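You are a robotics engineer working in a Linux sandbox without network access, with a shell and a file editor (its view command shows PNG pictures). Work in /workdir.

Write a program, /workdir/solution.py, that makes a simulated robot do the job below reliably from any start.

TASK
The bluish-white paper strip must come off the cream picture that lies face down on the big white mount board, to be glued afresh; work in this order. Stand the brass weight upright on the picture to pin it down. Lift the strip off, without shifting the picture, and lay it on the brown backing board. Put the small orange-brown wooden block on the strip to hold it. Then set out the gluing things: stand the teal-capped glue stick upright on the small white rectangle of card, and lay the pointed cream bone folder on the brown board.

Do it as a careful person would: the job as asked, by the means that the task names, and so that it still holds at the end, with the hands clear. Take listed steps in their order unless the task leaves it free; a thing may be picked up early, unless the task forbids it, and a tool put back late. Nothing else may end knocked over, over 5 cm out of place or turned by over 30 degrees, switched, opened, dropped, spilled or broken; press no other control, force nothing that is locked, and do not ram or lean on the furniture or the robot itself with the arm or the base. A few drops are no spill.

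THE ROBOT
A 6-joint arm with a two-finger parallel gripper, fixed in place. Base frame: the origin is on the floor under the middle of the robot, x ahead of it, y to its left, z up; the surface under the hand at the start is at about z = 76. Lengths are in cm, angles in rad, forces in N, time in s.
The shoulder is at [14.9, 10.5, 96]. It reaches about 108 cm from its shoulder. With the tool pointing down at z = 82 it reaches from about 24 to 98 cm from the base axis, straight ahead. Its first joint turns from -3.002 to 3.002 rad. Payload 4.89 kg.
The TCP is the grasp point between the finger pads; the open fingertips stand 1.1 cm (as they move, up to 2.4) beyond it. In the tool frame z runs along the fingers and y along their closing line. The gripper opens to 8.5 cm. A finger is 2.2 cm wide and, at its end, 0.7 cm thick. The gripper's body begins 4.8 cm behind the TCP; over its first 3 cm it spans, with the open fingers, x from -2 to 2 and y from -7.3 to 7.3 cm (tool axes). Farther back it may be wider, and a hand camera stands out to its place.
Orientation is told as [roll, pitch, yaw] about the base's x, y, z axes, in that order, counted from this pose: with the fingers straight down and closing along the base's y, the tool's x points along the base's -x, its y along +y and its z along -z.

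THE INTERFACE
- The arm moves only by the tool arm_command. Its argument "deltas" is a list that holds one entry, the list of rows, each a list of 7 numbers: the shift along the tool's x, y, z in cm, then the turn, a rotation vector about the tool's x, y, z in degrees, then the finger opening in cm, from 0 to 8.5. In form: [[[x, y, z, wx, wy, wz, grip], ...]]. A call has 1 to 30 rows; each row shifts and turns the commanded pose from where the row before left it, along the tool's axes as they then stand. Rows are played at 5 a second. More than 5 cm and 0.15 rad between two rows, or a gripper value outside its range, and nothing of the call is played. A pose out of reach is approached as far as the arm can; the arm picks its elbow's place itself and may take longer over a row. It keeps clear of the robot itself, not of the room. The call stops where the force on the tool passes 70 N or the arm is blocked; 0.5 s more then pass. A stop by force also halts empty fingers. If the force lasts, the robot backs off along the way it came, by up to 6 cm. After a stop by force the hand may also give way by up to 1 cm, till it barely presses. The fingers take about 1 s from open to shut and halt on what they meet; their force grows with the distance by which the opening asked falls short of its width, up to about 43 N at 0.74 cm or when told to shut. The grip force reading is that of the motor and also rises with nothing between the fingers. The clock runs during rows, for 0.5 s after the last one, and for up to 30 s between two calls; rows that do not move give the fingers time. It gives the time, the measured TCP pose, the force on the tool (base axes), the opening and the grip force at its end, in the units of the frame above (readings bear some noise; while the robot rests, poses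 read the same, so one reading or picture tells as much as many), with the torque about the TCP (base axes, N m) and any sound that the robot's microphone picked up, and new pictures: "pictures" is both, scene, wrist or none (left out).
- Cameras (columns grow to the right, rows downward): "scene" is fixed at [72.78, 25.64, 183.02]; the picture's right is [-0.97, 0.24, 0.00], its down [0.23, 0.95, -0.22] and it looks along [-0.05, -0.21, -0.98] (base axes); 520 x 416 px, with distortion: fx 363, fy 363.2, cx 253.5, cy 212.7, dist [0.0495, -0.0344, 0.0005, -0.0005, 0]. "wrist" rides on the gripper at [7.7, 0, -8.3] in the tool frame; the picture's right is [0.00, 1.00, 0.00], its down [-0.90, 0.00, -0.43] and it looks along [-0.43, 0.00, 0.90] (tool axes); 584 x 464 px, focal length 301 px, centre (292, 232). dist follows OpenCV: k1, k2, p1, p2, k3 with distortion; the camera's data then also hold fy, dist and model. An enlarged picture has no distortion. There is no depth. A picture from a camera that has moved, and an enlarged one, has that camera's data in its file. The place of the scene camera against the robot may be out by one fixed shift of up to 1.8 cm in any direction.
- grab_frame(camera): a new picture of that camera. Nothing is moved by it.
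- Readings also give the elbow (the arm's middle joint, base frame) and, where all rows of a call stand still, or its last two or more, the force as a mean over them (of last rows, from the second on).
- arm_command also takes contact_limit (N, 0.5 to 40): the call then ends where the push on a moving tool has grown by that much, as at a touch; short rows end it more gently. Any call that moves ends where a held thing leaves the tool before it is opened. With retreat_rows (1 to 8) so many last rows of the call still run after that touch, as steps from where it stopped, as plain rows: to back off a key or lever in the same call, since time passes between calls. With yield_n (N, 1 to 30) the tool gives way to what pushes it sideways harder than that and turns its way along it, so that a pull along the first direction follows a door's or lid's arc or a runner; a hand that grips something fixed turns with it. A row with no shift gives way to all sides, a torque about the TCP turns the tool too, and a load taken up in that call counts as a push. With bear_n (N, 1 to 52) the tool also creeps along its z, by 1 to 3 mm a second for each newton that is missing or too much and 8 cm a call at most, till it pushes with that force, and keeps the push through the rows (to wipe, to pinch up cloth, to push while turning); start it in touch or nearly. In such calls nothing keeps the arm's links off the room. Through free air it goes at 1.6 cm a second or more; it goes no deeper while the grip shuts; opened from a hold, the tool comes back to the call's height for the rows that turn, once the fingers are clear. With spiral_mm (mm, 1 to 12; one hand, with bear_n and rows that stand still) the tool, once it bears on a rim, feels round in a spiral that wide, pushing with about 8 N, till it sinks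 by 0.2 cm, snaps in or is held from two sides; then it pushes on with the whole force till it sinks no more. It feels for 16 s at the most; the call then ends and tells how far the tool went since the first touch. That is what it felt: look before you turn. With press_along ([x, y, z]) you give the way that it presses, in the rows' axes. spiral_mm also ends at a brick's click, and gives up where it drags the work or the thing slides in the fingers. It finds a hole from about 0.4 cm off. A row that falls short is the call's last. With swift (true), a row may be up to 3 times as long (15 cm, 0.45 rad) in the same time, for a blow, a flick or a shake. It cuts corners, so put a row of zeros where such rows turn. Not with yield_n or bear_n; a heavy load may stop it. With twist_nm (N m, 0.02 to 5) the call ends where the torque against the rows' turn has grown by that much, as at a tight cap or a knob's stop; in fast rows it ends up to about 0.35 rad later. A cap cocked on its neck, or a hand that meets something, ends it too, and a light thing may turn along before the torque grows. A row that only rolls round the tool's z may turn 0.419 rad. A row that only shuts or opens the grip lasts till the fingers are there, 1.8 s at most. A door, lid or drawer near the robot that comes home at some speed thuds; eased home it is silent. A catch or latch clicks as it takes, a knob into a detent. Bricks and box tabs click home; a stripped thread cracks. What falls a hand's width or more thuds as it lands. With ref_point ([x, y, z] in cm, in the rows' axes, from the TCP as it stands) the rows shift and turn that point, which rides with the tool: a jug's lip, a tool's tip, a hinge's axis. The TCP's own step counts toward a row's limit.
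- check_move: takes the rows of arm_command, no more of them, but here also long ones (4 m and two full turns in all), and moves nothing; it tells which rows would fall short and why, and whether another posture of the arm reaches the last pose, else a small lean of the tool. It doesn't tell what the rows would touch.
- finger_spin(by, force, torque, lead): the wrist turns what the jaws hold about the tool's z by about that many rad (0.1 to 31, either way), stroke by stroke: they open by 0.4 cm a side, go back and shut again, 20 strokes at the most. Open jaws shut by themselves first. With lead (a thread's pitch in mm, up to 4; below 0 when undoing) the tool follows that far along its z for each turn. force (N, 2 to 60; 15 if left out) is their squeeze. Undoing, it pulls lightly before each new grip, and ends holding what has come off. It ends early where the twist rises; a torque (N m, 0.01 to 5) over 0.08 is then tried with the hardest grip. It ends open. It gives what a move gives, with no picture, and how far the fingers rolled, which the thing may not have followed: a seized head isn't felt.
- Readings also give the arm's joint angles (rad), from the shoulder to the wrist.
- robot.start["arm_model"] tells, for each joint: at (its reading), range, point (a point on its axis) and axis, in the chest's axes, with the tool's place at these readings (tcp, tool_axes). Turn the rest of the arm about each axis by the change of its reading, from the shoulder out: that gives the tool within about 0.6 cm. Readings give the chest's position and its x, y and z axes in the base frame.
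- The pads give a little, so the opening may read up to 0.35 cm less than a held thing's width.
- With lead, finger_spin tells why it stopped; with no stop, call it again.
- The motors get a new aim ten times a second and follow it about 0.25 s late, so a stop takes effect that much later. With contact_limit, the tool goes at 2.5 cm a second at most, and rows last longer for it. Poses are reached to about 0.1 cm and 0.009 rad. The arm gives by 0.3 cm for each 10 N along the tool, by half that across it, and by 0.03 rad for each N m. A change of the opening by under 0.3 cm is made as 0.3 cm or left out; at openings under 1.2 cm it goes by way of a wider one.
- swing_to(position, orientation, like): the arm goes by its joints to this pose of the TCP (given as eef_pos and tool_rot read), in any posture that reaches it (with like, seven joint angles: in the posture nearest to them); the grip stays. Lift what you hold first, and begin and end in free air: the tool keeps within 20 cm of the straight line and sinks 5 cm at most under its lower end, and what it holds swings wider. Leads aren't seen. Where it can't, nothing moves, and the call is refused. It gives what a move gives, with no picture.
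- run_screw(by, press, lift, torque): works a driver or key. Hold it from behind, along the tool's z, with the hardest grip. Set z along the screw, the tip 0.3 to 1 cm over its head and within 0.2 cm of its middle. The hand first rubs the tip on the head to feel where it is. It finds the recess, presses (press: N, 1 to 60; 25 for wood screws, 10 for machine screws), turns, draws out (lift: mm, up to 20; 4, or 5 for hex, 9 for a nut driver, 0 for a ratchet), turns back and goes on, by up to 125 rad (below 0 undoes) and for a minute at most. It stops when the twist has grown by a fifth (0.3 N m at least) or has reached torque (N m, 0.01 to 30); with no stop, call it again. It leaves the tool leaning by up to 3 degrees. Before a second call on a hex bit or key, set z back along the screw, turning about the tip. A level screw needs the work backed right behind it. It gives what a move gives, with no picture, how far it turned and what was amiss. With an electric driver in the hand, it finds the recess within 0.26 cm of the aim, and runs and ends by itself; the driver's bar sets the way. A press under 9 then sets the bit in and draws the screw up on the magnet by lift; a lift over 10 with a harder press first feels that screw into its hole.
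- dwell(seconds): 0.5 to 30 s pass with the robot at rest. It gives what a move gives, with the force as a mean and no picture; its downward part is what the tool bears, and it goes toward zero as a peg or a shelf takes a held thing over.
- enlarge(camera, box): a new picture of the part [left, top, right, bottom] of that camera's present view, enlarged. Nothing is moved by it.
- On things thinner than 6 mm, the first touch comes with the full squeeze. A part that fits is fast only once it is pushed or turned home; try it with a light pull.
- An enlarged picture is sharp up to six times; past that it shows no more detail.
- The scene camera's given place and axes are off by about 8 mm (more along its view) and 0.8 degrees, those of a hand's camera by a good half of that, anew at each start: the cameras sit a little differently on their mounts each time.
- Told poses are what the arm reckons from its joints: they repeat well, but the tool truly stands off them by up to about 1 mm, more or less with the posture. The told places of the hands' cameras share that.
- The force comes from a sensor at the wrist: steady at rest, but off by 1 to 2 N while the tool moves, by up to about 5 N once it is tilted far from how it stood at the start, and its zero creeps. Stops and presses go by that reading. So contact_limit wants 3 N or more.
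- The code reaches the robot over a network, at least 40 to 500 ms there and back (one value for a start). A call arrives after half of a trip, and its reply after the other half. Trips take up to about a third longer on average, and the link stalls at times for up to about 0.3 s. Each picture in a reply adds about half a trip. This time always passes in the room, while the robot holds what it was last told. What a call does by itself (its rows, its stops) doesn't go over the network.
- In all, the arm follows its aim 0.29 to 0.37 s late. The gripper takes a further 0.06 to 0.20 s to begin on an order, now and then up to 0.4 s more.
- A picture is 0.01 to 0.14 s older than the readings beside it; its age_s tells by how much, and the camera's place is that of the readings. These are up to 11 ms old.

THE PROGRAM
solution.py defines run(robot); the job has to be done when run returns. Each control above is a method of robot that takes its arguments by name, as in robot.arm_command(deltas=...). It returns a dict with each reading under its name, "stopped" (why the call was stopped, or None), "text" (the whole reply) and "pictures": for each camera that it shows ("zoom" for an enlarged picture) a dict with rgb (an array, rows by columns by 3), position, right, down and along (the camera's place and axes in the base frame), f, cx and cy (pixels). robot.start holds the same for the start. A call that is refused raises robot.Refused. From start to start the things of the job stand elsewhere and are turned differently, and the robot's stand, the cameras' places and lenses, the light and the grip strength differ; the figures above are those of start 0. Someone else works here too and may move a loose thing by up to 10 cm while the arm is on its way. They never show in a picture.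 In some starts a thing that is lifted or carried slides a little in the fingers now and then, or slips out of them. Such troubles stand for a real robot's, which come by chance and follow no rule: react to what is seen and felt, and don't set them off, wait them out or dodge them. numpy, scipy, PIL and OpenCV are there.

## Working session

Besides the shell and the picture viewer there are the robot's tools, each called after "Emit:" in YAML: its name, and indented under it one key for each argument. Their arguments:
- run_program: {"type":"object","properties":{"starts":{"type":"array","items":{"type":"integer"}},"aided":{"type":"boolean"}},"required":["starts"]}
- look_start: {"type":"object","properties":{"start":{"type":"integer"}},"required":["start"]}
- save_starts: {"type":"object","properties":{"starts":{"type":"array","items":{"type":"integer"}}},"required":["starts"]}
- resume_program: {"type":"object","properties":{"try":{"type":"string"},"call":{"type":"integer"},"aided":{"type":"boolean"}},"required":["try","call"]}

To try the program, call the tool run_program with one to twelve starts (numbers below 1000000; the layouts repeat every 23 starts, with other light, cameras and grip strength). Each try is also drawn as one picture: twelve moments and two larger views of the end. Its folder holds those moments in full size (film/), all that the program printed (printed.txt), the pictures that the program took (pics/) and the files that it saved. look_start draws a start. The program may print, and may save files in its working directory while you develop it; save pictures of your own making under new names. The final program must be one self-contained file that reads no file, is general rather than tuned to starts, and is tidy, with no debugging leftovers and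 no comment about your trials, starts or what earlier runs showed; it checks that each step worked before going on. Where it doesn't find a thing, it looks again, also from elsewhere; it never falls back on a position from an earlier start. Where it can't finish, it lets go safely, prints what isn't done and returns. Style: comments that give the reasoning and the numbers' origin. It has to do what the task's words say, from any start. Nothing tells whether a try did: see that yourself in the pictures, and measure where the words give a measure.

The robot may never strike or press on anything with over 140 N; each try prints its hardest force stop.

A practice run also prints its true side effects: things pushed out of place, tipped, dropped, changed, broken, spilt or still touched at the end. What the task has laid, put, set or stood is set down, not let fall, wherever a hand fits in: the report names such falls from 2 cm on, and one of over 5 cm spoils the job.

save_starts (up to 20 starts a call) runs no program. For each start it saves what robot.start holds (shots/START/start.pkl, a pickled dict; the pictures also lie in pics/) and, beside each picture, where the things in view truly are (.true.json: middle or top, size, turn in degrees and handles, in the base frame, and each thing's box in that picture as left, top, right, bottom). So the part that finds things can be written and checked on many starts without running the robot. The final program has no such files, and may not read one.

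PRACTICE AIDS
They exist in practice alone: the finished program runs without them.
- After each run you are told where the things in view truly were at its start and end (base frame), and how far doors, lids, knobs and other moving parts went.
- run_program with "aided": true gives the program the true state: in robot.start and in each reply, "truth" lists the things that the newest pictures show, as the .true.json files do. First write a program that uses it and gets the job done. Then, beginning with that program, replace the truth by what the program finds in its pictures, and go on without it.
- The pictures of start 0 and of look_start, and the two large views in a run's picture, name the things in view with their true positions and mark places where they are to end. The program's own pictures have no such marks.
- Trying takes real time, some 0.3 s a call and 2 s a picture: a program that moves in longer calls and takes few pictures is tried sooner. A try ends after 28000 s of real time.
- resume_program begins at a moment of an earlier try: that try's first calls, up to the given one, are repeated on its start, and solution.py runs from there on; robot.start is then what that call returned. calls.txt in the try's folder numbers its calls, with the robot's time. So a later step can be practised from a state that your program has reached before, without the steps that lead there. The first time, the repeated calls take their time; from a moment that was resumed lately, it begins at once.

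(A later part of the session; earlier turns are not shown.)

Emit:
run_program:
  starts: [1009,1010,1011,1012,1013,1014,1015,1016,1017,1018,1019,1020]
  aided: false

```text
start 1009: the program ran to its end; ended at 298 s after 176 calls; force stops 0; side effects: none; picture: runs/046_start1009/film.png
truly, at the start (base frame, cm): brass paper weight middle [70.7, -12.7, 78.2], turned 112.0 degrees; watercolour picture middle [87.5, -27.1, 76.1], its own corners [[96.3, -40.9, 76.2], [95.2, -12.6, 76.2], [78.8, -13.2, 76.2], [79.9, -41.5, 76.2]], 100% lying open; picture's paper strip middle [80.7, -27.5, 76.2], its own corners [[84.2, -42.1, 76.3], [81.9, -12.5, 76.3], [77.2, -12.9, 76.2], [79.5, -42.5, 76.2]], 100% lying open; brown backing board middle [89.5, 17.4, 76.1], turned 78.0 degrees; pine offcut middle [59.9, -16.2, 76.7], turned -4.0 degrees; glue stick middle [57.0, -5.0, 80.8], turned 5.0 degrees; mount board offcut middle [52.8, -37.6, 76.1], turned 112.0 degrees; bone folder middle [70.0, -25.0, 76.3], turned -83.0 degrees; green pencil middle [49.5, -11.5, 76.4], turned 74.0 degrees
truly, at the end (base frame, cm): brass paper weight middle [88.2, -34.0, 78.2], turned 141.0 degrees; watercolour picture middle [87.5, -27.1, 76.1], its own corners [[96.3, -40.9, 76.2], [95.2, -12.6, 76.2], [78.8, -13.2, 76.2], [79.9, -41.5, 76.2]], 100% lying open; picture's paper strip middle [91.7, 18.0, 76.4], its own corners [[92.5, 4.0, 76.4], [95.4, 31.5, 76.4], [90.7, 31.9, 76.3], [87.9, 4.6, 76.3]], 100% lying open; brown backing board middle [89.5, 17.4, 76.1], turned 78.0 degrees; pine offcut middle [92.8, 23.3, 77.0], turned 79.0 degrees; glue stick middle [52.9, -38.0, 81.0], turned -30.0 degrees; mount board offcut middle [52.8, -37.6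, 76.1], turned 112.0 degrees; bone folder middle [82.0, 18.5, 76.6], turned 78.0 degrees; aluminium ruler middle [67.8, -53.3, 76.4], turned 92.0 degrees; green pencil middle [49.5, -11.5, 76.4], turned 74.0 degrees; eraser middle [80.7, -52.6, 76.9], turned 33.0 degrees; second length of tape middle [80.8, -60.4, 77.5], its own corners [[81.9, -59.0, 76.1], [80.5, -62.3, 76.1], [80.5, -61.9, 79.0], [81.8, -59.1, 79.0]], 19% lying open; white mount board middle [87.4, -26.8, 76.1], turned 92.0 degrees; third length of tape middle [83.6, -59.2, 77.5], its own corners [[85.1, -60.1, 76.1], [82.0, -59.0, 76.1], [81.9, -59.1, 79.0], [85.0, -60.0, 79.0]], 18% lying open; opened tape roll middle [82.9, -61.4, 77.5], turned 90.0 degrees
truly, parts that move: left turn button turns from 0 (shut) to 90 (open) degrees: 0 at the start, 0 to 0 on the way, 0 at the end; near turn button turns from 0 (shut) to 90 (open) degrees: 0 at the start, 0 to 0 on the way, 0 at the end; far turn button turns from 0 (shut) to 90 (open) degrees: 0 at the start, 0 to 0 on the way, 0 at the end; right turn button turns from 0 (shut) to 90 (open) degrees: 0 at the start, 0 to 0 on the way, 0 at the end
{'weight': 'PC', 'h': [1.6, 1.6, 2.7, 1.6, 1.6, 2.7], 'strip': 'PCL', 'block': 'PC', 'glue': 'PcPC', 'folder': 'PC'} ['v27 sunk']

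start 1010: the program ran to its end; ended at 316 s after 168 calls; force stops 0; side effects: none; picture: runs/046_start1010/film.png
truly, at the start (base frame, cm): brass paper weight middle [63.1, -2.6, 78.2], turned 67.0 degrees; watercolour picture middle [87.5, -22.0, 76.1], its own corners [[96.3, -35.8, 76.2], [95.2, -7.6, 76.2], [78.8, -8.2, 76.2], [79.9, -36.5, 76.2]], 100% lying open; picture's paper strip middle [80.7, -22.5, 76.2], its own corners [[84.2, -37.1, 76.3], [81.9, -7.5, 76.3], [77.2, -7.8, 76.2], [79.5, -37.5, 76.2]], 100% lying open; brown backing board middle [90.0, 22.6, 76.1], turned -74.0 degrees; pine offcut middle [69.0, -16.3, 76.7], turned 5.0 degrees; glue stick middle [65.4, -22.2, 80.8], turned 71.0 degrees; mount board offcut middle [49.5, -26.3, 76.1], turned -166.0 degrees; bone folder middle [62.2, -34.5, 76.3], turned -112.0 degrees; green pencil middle [49.5, -6.5, 76.4], turned 74.0 degrees
truly, at the end (base frame, cm): brass paper weight middle [87.4, -27.7, 78.2], turned 23.0 degrees; watercolour picture middle [87.5, -22.1, 76.1], its own corners [[96.2, -35.9, 76.2], [95.2, -7.7, 76.2], [78.8, -8.2, 76.2], [79.8, -36.5, 76.2]], 100% lying open; picture's paper strip middle [91.6, 22.8, 76.4], its own corners [[97.5, 9.7, 76.4], [89.7, 37.0, 76.4], [85.3, 35.6, 76.3], [93.0, 8.6, 76.3]], 100% lying open; brown backing board middle [90.0, 22.6, 76.1], turned -74.0 degrees; pine offcut middle [93.3, 16.8, 77.0], turned -74.0 degrees; glue stick middle [49.8, -26.3, 81.0], turned 71.0 degrees; mount board offcut middle [49.5, -26.3, 76.1], turned -166.0 degrees; bone folder middle [82.7, 20.6, 76.6], turned -74.0 degrees; green pencil middle [49.5, -6.5, 76.4], turned 74.0 degrees; aluminium ruler middle [67.8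, -48.3, 76.4], turned 92.0 degrees; left turn button middle [59.7, 8.1, 79.2], turned to 0.0 degrees (shut 0.0, open 90.0); eraser middle [80.7, -47.5, 76.9], turned 33.0 degrees
truly, parts that move: left turn button turns from 0 (shut) to 90 (open) degrees: 0 at the start, 0 to 0 on the way, 0 at the end; near turn button turns from 0 (shut) to 90 (open) degrees: 0 at the start, 0 to 0 on the way, 0 at the end; far turn button turns from 0 (shut) to 90 (open) degrees: 0 at the start, 0 to 0 on the way, 0 at the end; right turn button turns from 0 (shut) to 90 (open) degrees: 0 at the start, 0 to 0 on the way, 0 at the end
{'weight': 'PC', 'h': [2.3, 1.6, 1.6, 1.6, 1.6], 'strip': 'PCL', 'block': 'PC', 'glue': 'PC', 'folder': 'pPC'} ['v40 gone folder']

start 1011: the program ran to its end; ended at 287 s after 157 calls; force stops 0; side effects: none; picture: runs/046_start1011/film.png
truly, at the start (base frame, cm): brass paper weight middle [63.4, -49.9, 78.2], turned -15.0 degrees; watercolour picture middle [47.5, -27.9, 76.1], its own corners [[38.7, -14.1, 76.2], [39.8, -42.4, 76.2], [56.2, -41.8, 76.2], [55.1, -13.5, 76.2]], 100% lying open; picture's paper strip middle [54.3, -27.5, 76.2], its own corners [[50.8, -12.9, 76.3], [53.1, -42.5, 76.3], [57.8, -42.1, 76.2], [55.5, -12.5, 76.2]], 100% lying open; brown backing board middle [46.0, -70.0, 76.1], turned -90.0 degrees; pine offcut middle [73.3, -22.7, 76.7], turned 50.0 degrees; glue stick middle [78.8, -37.9, 80.8], turned -106.0 degrees; mount board offcut middle [87.0, -24.3, 76.1], turned -49.0 degrees; bone folder middle [82.1, -8.4, 76.3], turned 172.0 degrees; white mount board middle [47.6, -28.2, 76.1], turned -88.0 degrees
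truly, at the end (base frame, cm): brass paper weight middle [46.5, -21.3, 78.2], turned -18.0 degrees; watercolour picture middle [47.5, -27.9, 76.1], its own corners [[38.7, -14.1, 76.2], [39.9, -42.4, 76.2], [56.3, -41.7, 76.2], [55.1, -13.5, 76.2]], 100% lying open; picture's paper strip middle [48.3, -70.7, 76.4], its own corners [[46.0, -56.6, 76.4], [46.1, -84.9, 76.4], [50.8, -84.8, 76.3], [50.7, -56.6, 76.3]], 100% lying open; brown backing board middle [46.0, -70.0, 76.1], turned -90.0 degrees; pine offcut middle [48.2, -76.7, 77.0], turned -90.0 degrees; glue stick middle [87.1, -24.3, 81.0], turned -106.0 degrees; mount board offcut middle [87.0, -24.3, 76.1], turned -49.0 degrees; bone folder middle [38.4, -70.0, 76.6], turned 90.0 degrees; green pencil middle [85.5, -43.5, 76.4], turned -106.0 degrees; aluminium ruler middle [67.2, -1.7, 76.4], turned -88.0 degrees; left turn button middle [75.3, -58.1, 79.2], turned to 0.0 degrees (shut 0.0, open 90.0)
truly, parts that move: left turn button turns from 0 (shut) to 90 (open) degrees: 0 at the start, 0 to 0 on the way, 0 at the end; near turn button turns from 0 (shut) to 90 (open) degrees: 0 at the start, 0 to 0 on the way, 0 at the end; far turn button turns from 0 (shut) to 90 (open) degrees: 0 at the start, 0 to 0 on the way, 0 at the end; right turn button turns from 0 (shut) to 90 (open) degrees: 0 at the start, 0 to 0 on the way, 0 at the end
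{'weight': 'pPC', 'h': [1.6, 1.6, 2.7, 1.6, 1.6], 'strip': 'PCL', 'block': 'PC', 'glue': 'PC', 'folder': 'PC'} ['v6 gone weight']

start 1012: the program ran to its end; ended at 339 s after 151 calls; force stops 0; side effects: none; picture: runs/046_start1012/film.png
truly, at the start (base frame, cm): brass paper weight middle [68.5, -2.3, 78.2], turned 161.0 degrees; watercolour picture middle [87.5, -27.0, 76.1], its own corners [[96.3, -40.8, 76.2], [95.2, -12.6, 76.2], [78.8, -13.2, 76.2], [79.9, -41.5, 76.2]], 100% lying open; picture's paper strip middle [80.7, -27.5, 76.2], its own corners [[84.2, -42.1, 76.3], [81.9, -12.5, 76.3], [77.2, -12.8, 76.2], [79.5, -42.5, 76.2]], 100% lying open; brown backing board middle [88.5, 28.7, 76.1], turned -102.0 degrees; pine offcut middle [65.4, -20.0, 76.7], turned -49.0 degrees; glue stick middle [61.0, -11.3, 80.8], turned 128.0 degrees; mount board offcut middle [51.2, -33.9, 76.1], turned -21.0 degrees; bone folder middle [66.3, -33.6, 76.3], turned -163.0 degrees; left turn button middle [59.7, 3.1, 79.2], turned to 0.0 degrees (shut 0.0, open 90.0); green pencil middle [49.5, -11.5, 76.4], turned 74.0 degrees; filler sheet middle [58.5, 22.1, 78.5], its own corners [[68.0, 6.6, 78.5], [68.0, 37.6, 78.5], [49.0, 37.6, 78.5], [49.0, 6.6, 78.5]], 100% lying open; white window mat middle [58.5, 22.1, 78.4], turned 90.0 degrees; clear acrylic pane middle [58.5, 22.1, 78.2], turned 90.0 degrees; pine picture frame middle [58.5, 22.1, 77.5], turned 90.0 degrees; near turn button middle [70.9, 23.3, 79.2], turned to 0.0 degrees (shut 0.0, open 90.0); far turn button middle [46.0, 20.9, 79.2], turned to 0.0 degrees (shut 0.0, open 90.0)
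truly, at the end (base frame, cm): brass paper weight middle [88.6, -33.7, 78.2], turned -134.0 degrees; watercolour picture middle [87.6, -27.0, 76.1], its own corners [[96.3, -40.9, 76.2], [95.3, -12.6, 76.2], [78.9, -13.2, 76.2], [79.9, -41.4, 76.2]], 100% lying open; picture's paper strip middle [90.0, 28.7, 76.4], its own corners [[89.7, 14.4, 76.4], [95.2, 42.1, 76.4], [90.6, 43.1, 76.3], [85.1, 15.2, 76.3]], 100% lying open; brown backing board middle [88.5, 28.7, 76.1], turned -102.0 degrees; pine offcut middle [88.9, 21.6, 77.0], turned 77.0 degrees; glue stick middle [51.2, -34.0, 81.0], turned 102.0 degrees; mount board offcut middle [51.2, -33.9, 76.1], turned -21.0 degrees; bone folder middle [81.1, 30.5, 76.6], turned -103.0 degrees; green pencil middle [49.5, -11.5, 76.4], turned 74.0 degrees; aluminium ruler middle [67.8, -53.3, 76.4], turned 92.0 degrees; eraser middle [80.7, -52.5, 76.9], turned 33.0 degrees; left turn button middle [59.7, 3.1, 79.2], turned to 0.0 degrees (shut 0.0, open 90.0); white mount board middle [87.4, -26.8, 76.1], turned 92.0 degrees
truly, parts that move: left turn button turns from 0 (shut) to 90 (open) degrees: 0 at the start, 0 to 0 on the way, 0 at the end; near turn button turns from 0 (shut) to 90 (open) degrees: 0 at the start, 0 to 0 on the way, 0 at the end; far turn button turns from 0 (shut) to 90 (open) degrees: 0 at the start, 0 to 0 on the way, 0 at the end; right turn button turns from 0 (shut) to 90 (open) degrees: 0 at the start, 0 to 0 on the way, 0 at the end
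{'weight': 'PC', 'h': [1.6, 1.6, 1.6, 1.6, 1.6], 'strip': 'PCL', 'block': 'PC', 'glue': 'PC', 'folder': 'PC'} []

start 1013: the program ran to its end; ended at 333 s after 165 calls; force stops 0; side effects: none; picture: runs/046_start1013/film.png
truly, at the start (base frame, cm): brass paper weight middle [57.7, -6.6, 78.2], turned 124.0 degrees; watercolour picture middle [87.5, -27.1, 76.1], its own corners [[96.3, -40.9, 76.2], [95.2, -12.6, 76.2], [78.8, -13.2, 76.2], [79.9, -41.5, 76.2]], 100% lying open; picture's paper strip middle [80.7, -27.5, 76.2], its own corners [[84.2, -42.1, 76.3], [81.9, -12.5, 76.3], [77.2, -12.9, 76.2], [79.5, -42.5, 76.2]], 100% lying open; brown backing board middle [93.6, 17.0, 76.1], turned -95.0 degrees; pine offcut middle [58.7, -21.0, 76.7], turned -56.0 degrees; glue stick middle [59.6, -13.9, 80.8], turned 44.0 degrees; mount board offcut middle [55.0, -32.3, 76.1], turned 91.0 degrees; bone folder middle [59.7, -40.9, 76.3], turned -168.0 degrees; far turn button middle [46.1, 20.9, 79.2], turned to 0.0 degrees (shut 0.0, open 90.0); filler sheet middle [58.5, 22.1, 78.5], its own corners [[68.0, 6.6, 78.5], [68.0, 37.6, 78.5], [49.0, 37.6, 78.5], [49.0, 6.6, 78.5]], 100% lying open; white window mat middle [58.5, 22.1, 78.4], turned 90.0 degrees; clear acrylic pane middle [58.5, 22.1, 78.2], turned 90.0 degrees; pine picture frame middle [58.5, 22.1, 77.5], turned 90.0 degrees; left turn button middle [59.7, 3.1, 79.2], turned to 0.0 degrees (shut 0.0, open 90.0); near turn button middle [70.9, 23.3, 79.2], turned to 0.0 degrees (shut 0.0, open 90.0); right turn button middle [57.3, 41.1, 79.2], turned to 0.0 degrees (shut 0.0, open 90.0)
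truly, at the end (base frame, cm): brass paper weight middle [88.3, -33.8, 78.2], turned 119.0 degrees; watercolour picture middle [87.5, -27.1, 76.1], its own corners [[96.3, -40.8, 76.2], [95.1, -12.6, 76.2], [78.7, -13.3, 76.2], [79.9, -41.6, 76.2]], 100% lying open; picture's paper strip middle [94.2, 16.7, 76.4], its own corners [[95.6, 2.4, 76.4], [97.5, 30.7, 76.4], [92.9, 31.1, 76.3], [91.0, 2.7, 76.3]], 100% lying open; brown backing board middle [93.6, 17.0, 76.1], turned -95.0 degrees; pine offcut middle [93.4, 9.3, 77.0], turned 86.0 degrees; glue stick middle [54.9, -32.5, 81.0], turned 15.0 degrees; mount board offcut middle [55.0, -32.3, 76.1], turned 91.0 degrees; bone folder middle [85.9, 17.8, 76.6], turned -95.0 degrees; green pencil middle [49.5, -11.5, 76.4], turned 74.0 degrees; aluminium ruler middle [67.8, -53.3, 76.4], turned 92.0 degrees; eraser middle [80.7, -52.6, 76.9], turned 33.0 degrees; white mount board middle [87.4, -26.8, 76.1], turned 92.0 degrees; left turn button middle [59.7, 3.1, 79.2], turned to 0.0 degrees (shut 0.0, open 90.0)
truly, parts that move: far turn button turns from 0 (shut) to 90 (open) degrees: 0 at the start, 0 to 0 on the way, 0 at the end; left turn button turns from 0 (shut) to 90 (open) degrees: 0 at the start, 0 to 0 on the way, 0 at the end; near turn button turns from 0 (shut) to 90 (open) degrees: 0 at the start, 0 to 0 on the way, 0 at the end; right turn button turns from 0 (shut) to 90 (open) degrees: 0 at the start, 0 to 0 on the way, 0 at the end
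{'weight': 'PcPC', 'h': [4.3, 1.6, 1.6, 2.7, 1.6, 1.6], 'strip': 'PCL', 'block': 'PC', 'glue': 'PC', 'folder': 'PC'} ['#20 stopped in row 19: the held thing left the to']

start 1014: the program ran to its end; ended at 412 s after 227 calls; force stops 0; side effects: none; picture: runs/046_start1014/film.png
truly, at the start (base frame, cm): brass paper weight middle [81.2, 2.1, 78.2], turned -163.0 degrees; watercolour picture middle [92.5, -22.1, 76.1], its own corners [[101.3, -35.9, 76.2], [100.2, -7.6, 76.2], [83.8, -8.2, 76.2], [84.9, -36.5, 76.2]], 100% lying open; picture's paper strip middle [85.7, -22.5, 76.2], its own corners [[89.2, -37.1, 76.3], [86.9, -7.5, 76.3], [82.2, -7.9, 76.2], [84.5, -37.5, 76.2]], 100% lying open; brown backing board middle [92.3, 25.2, 76.1], turned 88.0 degrees; pine offcut middle [75.6, -18.0, 76.7], turned -170.0 degrees; glue stick middle [60.3, -10.7, 80.8], turned -84.0 degrees; mount board offcut middle [52.9, -32.0, 76.1], turned -29.0 degrees; bone folder middle [76.6, -32.8, 76.3], turned -73.0 degrees; far turn button middle [51.1, 25.9, 79.2], turned to 0.0 degrees (shut 0.0, open 90.0); filler sheet middle [63.5, 27.1, 78.5], its own corners [[73.0, 11.6, 78.5], [73.0, 42.6, 78.5], [54.0, 42.6, 78.5], [54.0, 11.6, 78.5]], 100% lying open; white window mat middle [63.5, 27.1, 78.4], turned 90.0 degrees; pine picture frame middle [63.5, 27.1, 77.5], turned 90.0 degrees; right turn button middle [62.3, 46.1, 79.2], turned to 0.0 degrees (shut 0.0, open 90.0); left turn button middle [64.7, 8.1, 79.2], turned to 0.0 degrees (shut 0.0, open 90.0); near turn button middle [75.9, 28.3, 79.2], turned to 0.0 degrees (shut 0.0, open 90.0); green pencil middle [54.5, -6.5, 76.4], turned 74.0 degrees
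truly, at the end (base frame, cm): brass paper weight middle [92.1, -14.7, 78.2], turned 179.0 degrees; watercolour picture middle [92.8, -22.1, 76.1], its own corners [[101.6, -35.8, 76.2], [100.3, -7.6, 76.2], [83.9, -8.3, 76.2], [85.2, -36.6, 76.2]], 100% lying open; picture's paper strip middle [91.0, 24.0, 76.4], its own corners [[92.8, 10.1, 76.4], [93.9, 37.8, 76.4], [89.3, 38.0, 76.3], [88.1, 10.3, 76.3]], 100% lying open; brown backing board middle [92.3, 25.2, 76.1], turned 88.0 degrees; pine offcut middle [90.8, 18.5, 77.0], turned -93.0 degrees; glue stick middle [53.0, -32.0, 81.0], turned -124.0 degrees; mount board offcut middle [52.9, -32.0, 76.1], turned -29.0 degrees; bone folder middle [84.9, 31.7, 76.6], turned 88.0 degrees; green pencil middle [54.5, -6.5, 76.4], turned 74.0 degrees; aluminium ruler middle [72.8, -48.3, 76.4], turned 92.0 degrees; eraser middle [85.7, -47.6, 76.9], turned 33.0 degrees
truly, parts that move: far turn button turns from 0 (shut) to 90 (open) degrees: 0 at the start, 0 to 0 on the way, 0 at the end; right turn button turns from 0 (shut) to 90 (open) degrees: 0 at the start, 0 to 0 on the way, 0 at the end; left turn button turns from 0 (shut) to 90 (open) degrees: 0 at the start, 0 to 0 on the way, 0 at the end; near turn button turns from 0 (shut) to 90 (open) degrees: 0 at the start, 0 to 0 on the way, 0 at the end
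{'weight': 'PcPC', 'h': [1.6, 1.6, 1.6, 1.6, 1.6, 1.6, 1.6, 2.7, 2.7], 'strip': 'PCL', 'block': 'PC', 'glue': 'PcPcPC', 'folder': 'PcPC'} ['#20 stopped in row 9: the held thing left the too', 'v31 sunk', 'v39 sunk', '#193 stopped in row 7: the held thing left the too']

start 1015: the program ran to its end; ended at 305 s after 158 calls; force stops 0; side effects: none; picture: runs/046_start1015/film.png
truly, at the start (base frame, cm): brass paper weight middle [63.5, 1.1, 78.2], turned -28.0 degrees; watercolour picture middle [87.5, -22.0, 76.1], its own corners [[96.3, -35.8, 76.2], [95.2, -7.6, 76.2], [78.8, -8.2, 76.2], [79.9, -36.5, 76.2]], 100% lying open; picture's paper strip middle [80.7, -22.5, 76.2], its own corners [[84.2, -37.1, 76.3], [81.9, -7.5, 76.3], [77.2, -7.8, 76.2], [79.5, -37.5, 76.2]], 100% lying open; brown backing board middle [90.7, 28.0, 76.1], turned -99.0 degrees; pine offcut middle [58.6, -11.3, 76.7], turned -86.0 degrees; glue stick middle [68.7, -12.7, 80.8], turned -85.0 degrees; mount board offcut middle [46.0, -34.4, 76.1], turned 10.0 degrees; bone folder middle [66.2, -23.1, 76.3], turned -40.0 degrees; green pencil middle [49.5, -6.5, 76.4], turned 74.0 degrees; left turn button middle [59.7, 8.1, 79.2], turned to 0.0 degrees (shut 0.0, open 90.0)
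truly, at the end (base frame, cm): brass paper weight middle [88.4, -29.0, 78.2], turned -118.0 degrees; watercolour picture middle [87.6, -22.0, 76.1], its own corners [[96.2, -35.9, 76.2], [95.3, -7.6, 76.2], [78.9, -8.2, 76.2], [79.9, -36.4, 76.2]], 100% lying open; picture's paper strip middle [90.6, 25.4, 76.4], its own corners [[90.7, 11.5, 76.4], [95.1, 38.6, 76.4], [90.6, 39.4, 76.3], [86.1, 12.2, 76.3]], 100% lying open; brown backing board middle [90.7, 28.0, 76.1], turned -99.0 degrees; pine offcut middle [89.9, 20.1, 77.0], turned 81.0 degrees; glue stick middle [46.0, -34.5, 81.0], turned -116.0 degrees; mount board offcut middle [46.0, -34.4, 76.1], turned 10.0 degrees; bone folder middle [83.2, 28.9, 76.6], turned 81.0 degrees; aluminium ruler middle [67.8, -48.3, 76.4], turned 92.0 degrees; green pencil middle [49.5, -6.5, 76.4], turned 74.0 degrees; eraser middle [80.7, -47.5, 76.9], turned 33.0 degrees
truly, parts that move: left turn button turns from 0 (shut) to 90 (open) degrees: 0 at the start, 0 to 0 on the way, 0 at the end; near turn button turns from 0 (shut) to 90 (open) degrees: 0 at the start, 0 to 0 on the way, 0 at the end; far turn button turns from 0 (shut) to 90 (open) degrees: 0 at the start, 0 to 0 on the way, 0 at the end; right turn button turns from 0 (shut) to 90 (open) degrees: 0 at the start, 0 to 0 on the way, 0 at the end
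{'weight': 'PC', 'h': [1.6, 1.6, 1.6, 1.6, 4.3], 'strip': 'PCL', 'block': 'PC', 'glue': 'PC', 'folder': 'PC'} []

start 1016: the program ran to its end; ended at 298 s after 156 calls; force stops 0; side effects: none; picture: runs/046_start1016/film.png
truly, at the start (base frame, cm): brass paper weight middle [52.2, -45.1, 78.2], turned -81.0 degrees; watercolour picture middle [52.5, -22.9, 76.1], its own corners [[43.7, -9.1, 76.2], [44.8, -37.4, 76.2], [61.2, -36.8, 76.2], [60.1, -8.5, 76.2]], 100% lying open; picture's paper strip middle [59.3, -22.5, 76.2], its own corners [[55.8, -7.9, 76.3], [58.1, -37.5, 76.3], [62.8, -37.1, 76.2], [60.5, -7.5, 76.2]], 100% lying open; brown backing board middle [48.0, -71.8, 76.1], turned -106.0 degrees; pine offcut middle [77.2, -33.3, 76.7], turned 55.0 degrees; glue stick middle [67.5, -35.8, 80.8], turned -69.0 degrees; mount board offcut middle [88.7, -11.4, 76.1], turned -68.0 degrees; bone folder middle [73.8, -20.0, 76.3], turned 85.0 degrees; third length of tape middle [56.4, 9.2, 77.5], its own corners [[54.9, 10.1, 76.1], [58.0, 9.0, 76.1], [58.1, 9.1, 79.0], [55.0, 10.0, 79.0]], 18% lying open; eraser middle [59.3, 2.6, 76.9], turned -147.0 degrees; second length of tape middle [59.2, 10.4, 77.5], its own corners [[58.1, 9.0, 76.1], [59.5, 12.3, 76.1], [59.5, 11.9, 79.0], [58.2, 9.1, 79.0]], 19% lying open; opened tape roll middle [57.1, 11.4, 77.5], turned -90.0 degrees; fourth length of tape middle [54.9, 11.8, 77.5], its own corners [[55.6, 13.4, 76.1], [54.9, 10.2, 76.1], [55.0, 10.1, 79.0], [55.7, 13.4, 79.0]], 19% lying open; aluminium ruler middle [72.2, 3.3, 76.4], turned -88.0 degrees; white mount board middle [52.6, -23.2, 76.1], turned -88.0 degrees
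truly, at the end (base frame, cm): brass paper weight middle [51.9, -16.3, 78.2], turned -50.0 degrees; watercolour picture middle [52.5, -23.0, 76.1], its own corners [[43.8, -9.1, 76.2], [44.8, -37.4, 76.2], [61.2, -36.8, 76.2], [60.1, -8.5, 76.2]], 100% lying open; picture's paper strip middle [50.6, -71.1, 76.4], its own corners [[52.2, -57.3, 76.4], [44.5, -83.6, 76.4], [48.9, -84.9, 76.4], [56.7, -58.6, 76.3]], 100% lying open; brown backing board middle [48.0, -71.8, 76.1], turned -106.0 degrees; pine offcut middle [52.3, -65.8, 77.0], turned -107.0 degrees; glue stick middle [88.8, -11.5, 81.0], turned -39.0 degrees; mount board offcut middle [88.7, -11.4, 76.1], turned -68.0 degrees; bone folder middle [42.4, -70.0, 76.6], turned 73.0 degrees; aluminium ruler middle [72.2, 3.3, 76.4], turned -88.0 degrees; green pencil middle [90.5, -38.5, 76.4], turned -106.0 degrees; second length of tape middle [59.2, 10.4, 77.5], its own corners [[58.1, 9.0, 76.1], [59.5, 12.3, 76.1], [59.5, 11.9, 79.0], [58.2, 9.1, 79.0]], 19% lying open
truly, parts that move: left turn button turns from 0 (shut) to 90 (open) degrees: 0 at the start, 0 to 0 on the way, 0 at the end; near turn button turns from 0 (shut) to 90 (open) degrees: 0 at the start, 0 to 0 on the way, 0 at the end; right turn button turns from 0 (shut) to 90 (open) degrees: 0 at the start, 0 to 0 on the way, 0 at the end; far turn button turns from 0 (shut) to 90 (open) degrees: 0 at the start, 0 to 0 on the way, 0 at the end
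{'weight': 'PC', 'h': [1.6, 1.6, 1.6, 1.6, 1.6], 'strip': 'PCL', 'block': 'PC', 'glue': 'PC', 'folder': 'PC'} []

start 1017: the program ran to its end; ended at 273 s after 143 calls; force stops 0; side effects: none; picture: runs/046_start1017/film.png
truly, at the start (base frame, cm): brass paper weight middle [63.4, -3.5, 78.2], turned 99.0 degrees; watercolour picture middle [87.5, -22.0, 76.1], its own corners [[96.3, -35.8, 76.2], [95.2, -7.6, 76.2], [78.8, -8.2, 76.2], [79.9, -36.5, 76.2]], 100% lying open; picture's paper strip middle [80.7, -22.5, 76.2], its own corners [[84.2, -37.1, 76.3], [81.9, -7.5, 76.3], [77.2, -7.8, 76.2], [79.5, -37.5, 76.2]], 100% lying open; brown backing board middle [91.9, 24.2, 76.1], turned -112.0 degrees; pine offcut middle [59.2, -12.7, 76.7], turned 177.0 degrees; glue stick middle [60.8, -21.4, 80.8], turned -75.0 degrees; mount board offcut middle [55.3, -31.5, 76.1], turned 131.0 degrees; bone folder middle [71.9, -34.3, 76.3], turned 86.0 degrees; left turn button middle [59.7, 8.1, 79.2], turned to 0.0 degrees (shut 0.0, open 90.0); green pencil middle [49.5, -6.5, 76.4], turned 74.0 degrees; white mount board middle [87.4, -21.8, 76.1], turned 92.0 degrees
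truly, at the end (base frame, cm): brass paper weight middle [88.5, -28.8, 78.2], turned 69.0 degrees; watercolour picture middle [87.5, -22.0, 76.1], its own corners [[96.3, -35.8, 76.2], [95.2, -7.6, 76.2], [78.8, -8.2, 76.2], [79.9, -36.5, 76.2]], 100% lying open; picture's paper strip middle [91.5, 21.9, 76.4], its own corners [[88.4, 8.1, 76.4], [98.9, 33.9, 76.4], [94.6, 35.6, 76.3], [84.1, 9.9, 76.3]], 100% lying open; brown backing board middle [91.9, 24.2, 76.1], turned -112.0 degrees; pine offcut middle [89.4, 16.6, 77.0], turned -113.0 degrees; glue stick middle [55.3, -31.5, 81.0], turned -75.0 degrees; mount board offcut middle [55.3, -31.5, 76.1], turned 131.0 degrees; bone folder middle [84.9, 27.1, 76.6], turned -113.0 degrees; aluminium ruler middle [67.8, -48.3, 76.4], turned 92.0 degrees; green pencil middle [49.5, -6.5, 76.4], turned 74.0 degrees; eraser middle [80.7, -47.5, 76.9], turned 33.0 degrees; white mount board middle [87.4, -21.8, 76.1], turned 92.0 degrees; second length of tape middle [80.9, -55.4, 77.5], its own corners [[81.9, -54.0, 76.1], [80.5, -57.2, 76.1], [80.5, -56.8, 79.0], [81.9, -54.1, 79.0]], 19% lying open; third length of tape middle [83.6, -54.2, 77.5], its own corners [[85.1, -55.1, 76.1], [82.0, -54.0, 76.1], [81.9, -54.1, 79.0], [85.0, -55.0, 79.0]], 18% lying open; opened tape roll middle [82.9, -56.4, 77.5], turned 90.0 degrees
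truly, parts that move: left turn button turns from 0 (shut) to 90 (open) degrees: 0 at the start, 0 to 0 on the way, 0 at the end; near turn button turns from 0 (shut) to 90 (open) degrees: 0 at the start, 0 to 0 on the way, 0 at the end; far turn button turns from 0 (shut) to 90 (open) degrees: 0 at the start, 0 to 0 on the way, 0 at the end; right turn button turns from 0 (shut) to 90 (open) degrees: 0 at the start, 0 to 0 on the way, 0 at the end
{'weight': 'PC', 'h': [1.6, 1.6, 1.6, 1.6, 1.6], 'strip': 'PCL', 'block': 'PC', 'glue': 'PC', 'folder': 'PC'} []

start 1018: the program ran to its end; ended at 270 s after 154 calls; force stops 0; side effects: none; picture: runs/046_start1018/film.png
truly, at the start (base frame, cm): brass paper weight middle [65.2, -49.8, 78.2], turned -180.0 degrees; watercolour picture middle [56.2, -25.0, 76.1], its own corners [[59.8, -9.1, 76.2], [40.6, -29.8, 76.2], [52.6, -41.0, 76.2], [71.9, -20.2, 76.2]], 100% lying open; picture's paper strip middle [61.4, -29.5, 76.2], its own corners [[69.3, -16.8, 76.3], [50.0, -39.3, 76.3], [53.5, -42.3, 76.2], [72.8, -19.8, 76.2]], 100% lying open; brown backing board middle [25.5, -53.7, 76.1], turned -135.0 degrees; pine offcut middle [49.8, -51.2, 76.7], turned -140.0 degrees; glue stick middle [57.6, -62.6, 80.8], turned 16.0 degrees; mount board offcut middle [78.3, -45.2, 76.1], turned 46.0 degrees; bone folder middle [84.6, -32.2, 76.3], turned -11.0 degrees; white mount board middle [56.2, -25.3, 76.1], turned -133.0 degrees
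truly, at the end (base frame, cm): watercolour picture middle [56.2, -25.0, 76.1], its own corners [[59.8, -9.1, 76.2], [40.6, -29.8, 76.2], [52.6, -41.0, 76.2], [71.9, -20.2, 76.2]], 100% lying open; picture's paper strip middle [27.1, -55.1, 76.4], its own corners [[35.5, -43.5, 76.4], [15.6, -63.5, 76.4], [19.0, -66.8, 76.3], [38.7, -46.8, 76.3]], 100% lying open; brown backing board middle [25.5, -53.7, 76.1], turned -135.0 degrees; pine offcut middle [31.5, -50.5, 77.0], turned 44.0 degrees; glue stick middle [78.2, -45.2, 81.0], turned 47.0 degrees; mount board offcut middle [78.3, -45.2, 76.1], turned 46.0 degrees; bone folder middle [20.1, -48.5, 76.6], turned -135.0 degrees; green pencil middle [72.1, -62.9, 76.4], turned -151.0 degrees; aluminium ruler middle [88.8, -20.4, 76.4], turned -133.0 degrees; left turn button middle [54.6, -66.0, 79.2], turned to 0.0 degrees (shut 0.0, open 90.0); white mount board middle [56.2, -25.3, 76.1], turned -133.0 degrees; eraser middle [79.1, -11.8, 76.9], turned 168.0 degrees
truly, parts that move: left turn button turns from 0 (shut) to 90 (open) degrees: 0 at the start, 0 to 0 on the way, 0 at the end; near turn button turns from 0 (shut) to 90 (open) degrees: 0 at the start, 0 to 0 on the way, 0 at the end; far turn button turns from 0 (shut) to 90 (open) degrees: 0 at the start, 0 to 0 on the way, 0 at the end; right turn button turns from 0 (shut) to 90 (open) degrees: 0 at the start, 0 to 0 on the way, 0 at the end
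{'weight': 'PC', 'h': [1.6, 2.3, 2.7, 1.6, 2.7], 'strip': 'PCL', 'block': 'PC', 'glue': 'PC', 'folder': 'PC'} []

start 1019: the program ran to its end; ended at 316 s after 166 calls; force stops 0; side effects: none; picture: runs/046_start1019/film.png
truly, at the start (base frame, cm): brass paper weight middle [67.3, -3.0, 78.2], turned 55.0 degrees; watercolour picture middle [87.5, -27.1, 76.1], its own corners [[96.3, -40.9, 76.2], [95.2, -12.6, 76.2], [78.8, -13.2, 76.2], [79.9, -41.5, 76.2]], 100% lying open; picture's paper strip middle [80.7, -27.5, 76.2], its own corners [[84.2, -42.1, 76.3], [81.9, -12.5, 76.3], [77.2, -12.9, 76.2], [79.5, -42.5, 76.2]], 100% lying open; brown backing board middle [88.4, 24.3, 76.1], turned 97.0 degrees; pine offcut middle [48.4, -25.0, 76.7], turned 12.0 degrees; glue stick middle [72.3, -17.1, 80.8], turned 130.0 degrees; mount board offcut middle [59.5, -33.9, 76.1], turned -9.0 degrees; bone folder middle [68.2, -38.1, 76.3], turned -89.0 degrees; left turn button middle [59.7, 3.1, 79.2], turned to 0.0 degrees (shut 0.0, open 90.0); green pencil middle [49.5, -11.5, 76.4], turned 74.0 degrees; far turn button middle [46.1, 20.9, 79.2], turned to 0.0 degrees (shut 0.0, open 90.0); filler sheet middle [58.5, 22.1, 78.5], its own corners [[68.0, 6.6, 78.5], [68.0, 37.6, 78.5], [49.0, 37.6, 78.5], [49.0, 6.6, 78.5]], 100% lying open; white window mat middle [58.5, 22.1, 78.4], turned 90.0 degrees; clear acrylic pane middle [58.5, 22.1, 78.2], turned 90.0 degrees; pine picture frame middle [58.5, 22.1, 77.5], turned 90.0 degrees; near turn button middle [70.9, 23.3, 79.2], turned to 0.0 degrees (shut 0.0, open 90.0)
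truly, at the end (base frame, cm): brass paper weight middle [88.4, -33.8, 78.2], turned 120.0 degrees; watercolour picture middle [87.5, -27.1, 76.1], its own corners [[96.3, -40.9, 76.2], [95.2, -12.6, 76.2], [78.8, -13.2, 76.2], [79.9, -41.5, 76.2]], 100% lying open; picture's paper strip middle [90.7, 24.7, 76.4], its own corners [[95.4, 11.2, 76.4], [91.7, 39.0, 76.4], [87.1, 38.7, 76.3], [90.8, 10.2, 76.3]], 100% lying open; brown backing board middle [88.4, 24.3, 76.1], turned 97.0 degrees; pine offcut middle [89.9, 31.1, 77.0], turned 97.0 degrees; glue stick middle [59.5, -33.9, 81.0], turned 106.0 degrees; mount board offcut middle [59.5, -33.9, 76.1], turned -9.0 degrees; bone folder middle [80.9, 23.3, 76.6], turned 97.0 degrees; aluminium ruler middle [67.8, -53.3, 76.4], turned 92.0 degrees; green pencil middle [49.5, -11.5, 76.4], turned 74.0 degrees; eraser middle [80.7, -52.6, 76.9], turned 33.0 degrees; white mount board middle [87.4, -26.8, 76.1], turned 92.0 degrees; second length of tape middle [80.8, -60.4, 77.5], its own corners [[81.9, -59.0, 76.1], [80.5, -62.3, 76.1], [80.5, -61.9, 79.0], [81.8, -59.1, 79.0]], 19% lying open; third length of tape middle [83.6, -59.2, 77.5], its own corners [[85.1, -60.1, 76.1], [82.0, -59.0, 76.1], [81.9, -59.1, 79.0], [85.0, -60.0, 79.0]], 18% lying open; left turn button middle [59.7, 3.1, 79.2], turned to 0.0 degrees (shut 0.0, open 90.0); opened tape roll middle [82.9, -61.4, 77.5], turned 90.0 degrees
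truly, parts that move: left turn button turns from 0 (shut) to 90 (open) degrees: 0 at the start, 0 to 0 on the way, 0 at the end; far turn button turns from 0 (shut) to 90 (open) degrees: 0 at the start, 0 to 0 on the way, 0 at the end; near turn button turns from 0 (shut) to 90 (open) degrees: 0 at the start, 0 to 0 on the way, 0 at the end; right turn button turns from 0 (shut) to 90 (open) degrees: 0 at the start, 0 to 0 on the way, 0 at the end
{'weight': 'PC', 'h': [1.6, 1.6, 4.3, 1.6, 1.6, 1.6], 'strip': 'PCL', 'block': 'PC', 'glue': 'PC', 'folder': 'PcPC'} ['#133 stopped in row 16: the held thing left the to']

start 1020: the program ran to its end; ended at 264 s after 145 calls; force stops 0; side effects: none; picture: runs/046_start1020/film.png
truly, at the start (base frame, cm): brass paper weight middle [72.5, -43.6, 78.2], turned -90.0 degrees; watercolour picture middle [57.5, -17.9, 76.1], its own corners [[48.7, -4.1, 76.2], [49.8, -32.4, 76.2], [66.2, -31.8, 76.2], [65.1, -3.5, 76.2]], 100% lying open; picture's paper strip middle [64.3, -17.5, 76.2], its own corners [[60.8, -2.9, 76.3], [63.1, -32.5, 76.3], [67.8, -32.1, 76.2], [65.5, -2.5, 76.2]], 100% lying open; brown backing board middle [53.7, -60.4, 76.1], turned 84.0 degrees; pine offcut middle [74.0, -7.0, 76.7], turned -153.0 degrees; glue stick middle [74.9, -32.2, 80.8], turned -27.0 degrees; mount board offcut middle [88.1, -17.3, 76.1], turned -99.0 degrees; bone folder middle [87.5, -2.5, 76.3], turned 32.0 degrees; white mount board middle [57.6, -18.2, 76.1], turned -88.0 degrees
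truly, at the end (base frame, cm): brass paper weight middle [56.7, -11.4, 78.2], turned -60.0 degrees; watercolour picture middle [57.5, -17.9, 76.1], its own corners [[48.7, -4.1, 76.2], [49.9, -32.4, 76.2], [66.2, -31.7, 76.2], [65.1, -3.5, 76.2]], 100% lying open; picture's paper strip middle [55.6, -60.0, 76.4], its own corners [[54.9, -45.6, 76.4], [51.8, -73.8, 76.4], [56.4, -74.4, 76.3], [59.5, -46.1, 76.3]], 100% lying open; brown backing board middle [53.7, -60.4, 76.1], turned 84.0 degrees; pine offcut middle [56.2, -54.2, 77.0], turned 84.0 degrees; glue stick middle [88.2, -17.4, 81.0], turned -27.0 degrees; mount board offcut middle [88.1, -17.3, 76.1], turned -98.0 degrees; bone folder middle [46.1, -59.7, 76.6], turned -96.0 degrees; green pencil middle [95.5, -33.5, 76.4], turned -106.0 degrees; aluminium ruler middle [77.2, 8.3, 76.4], turned -88.0 degrees; left turn button middle [85.3, -48.1, 79.2], turned to 0.0 degrees (shut 0.0, open 90.0); white mount board middle [57.6, -18.2, 76.1], turned -88.0 degrees; eraser middle [64.3, 7.6, 76.9], turned -147.0 degrees
truly, parts that move: left turn button turns from 0 (shut) to 90 (open) degrees: 0 at the start, 0 to 0 on the way, 0 at the end; near turn button turns from 0 (shut) to 90 (open) degrees: 0 at the start, 0 to 0 on the way, 0 at the end; far turn button turns from 0 (shut) to 90 (open) degrees: 0 at the start, 0 to 0 on the way, 0 at the end
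{'weight': 'PC', 'h': [1.6, 1.6, 1.6, 1.6, 2.7], 'strip': 'PCL', 'block': 'PC', 'glue': 'PC', 'folder': 'PC'} []
```

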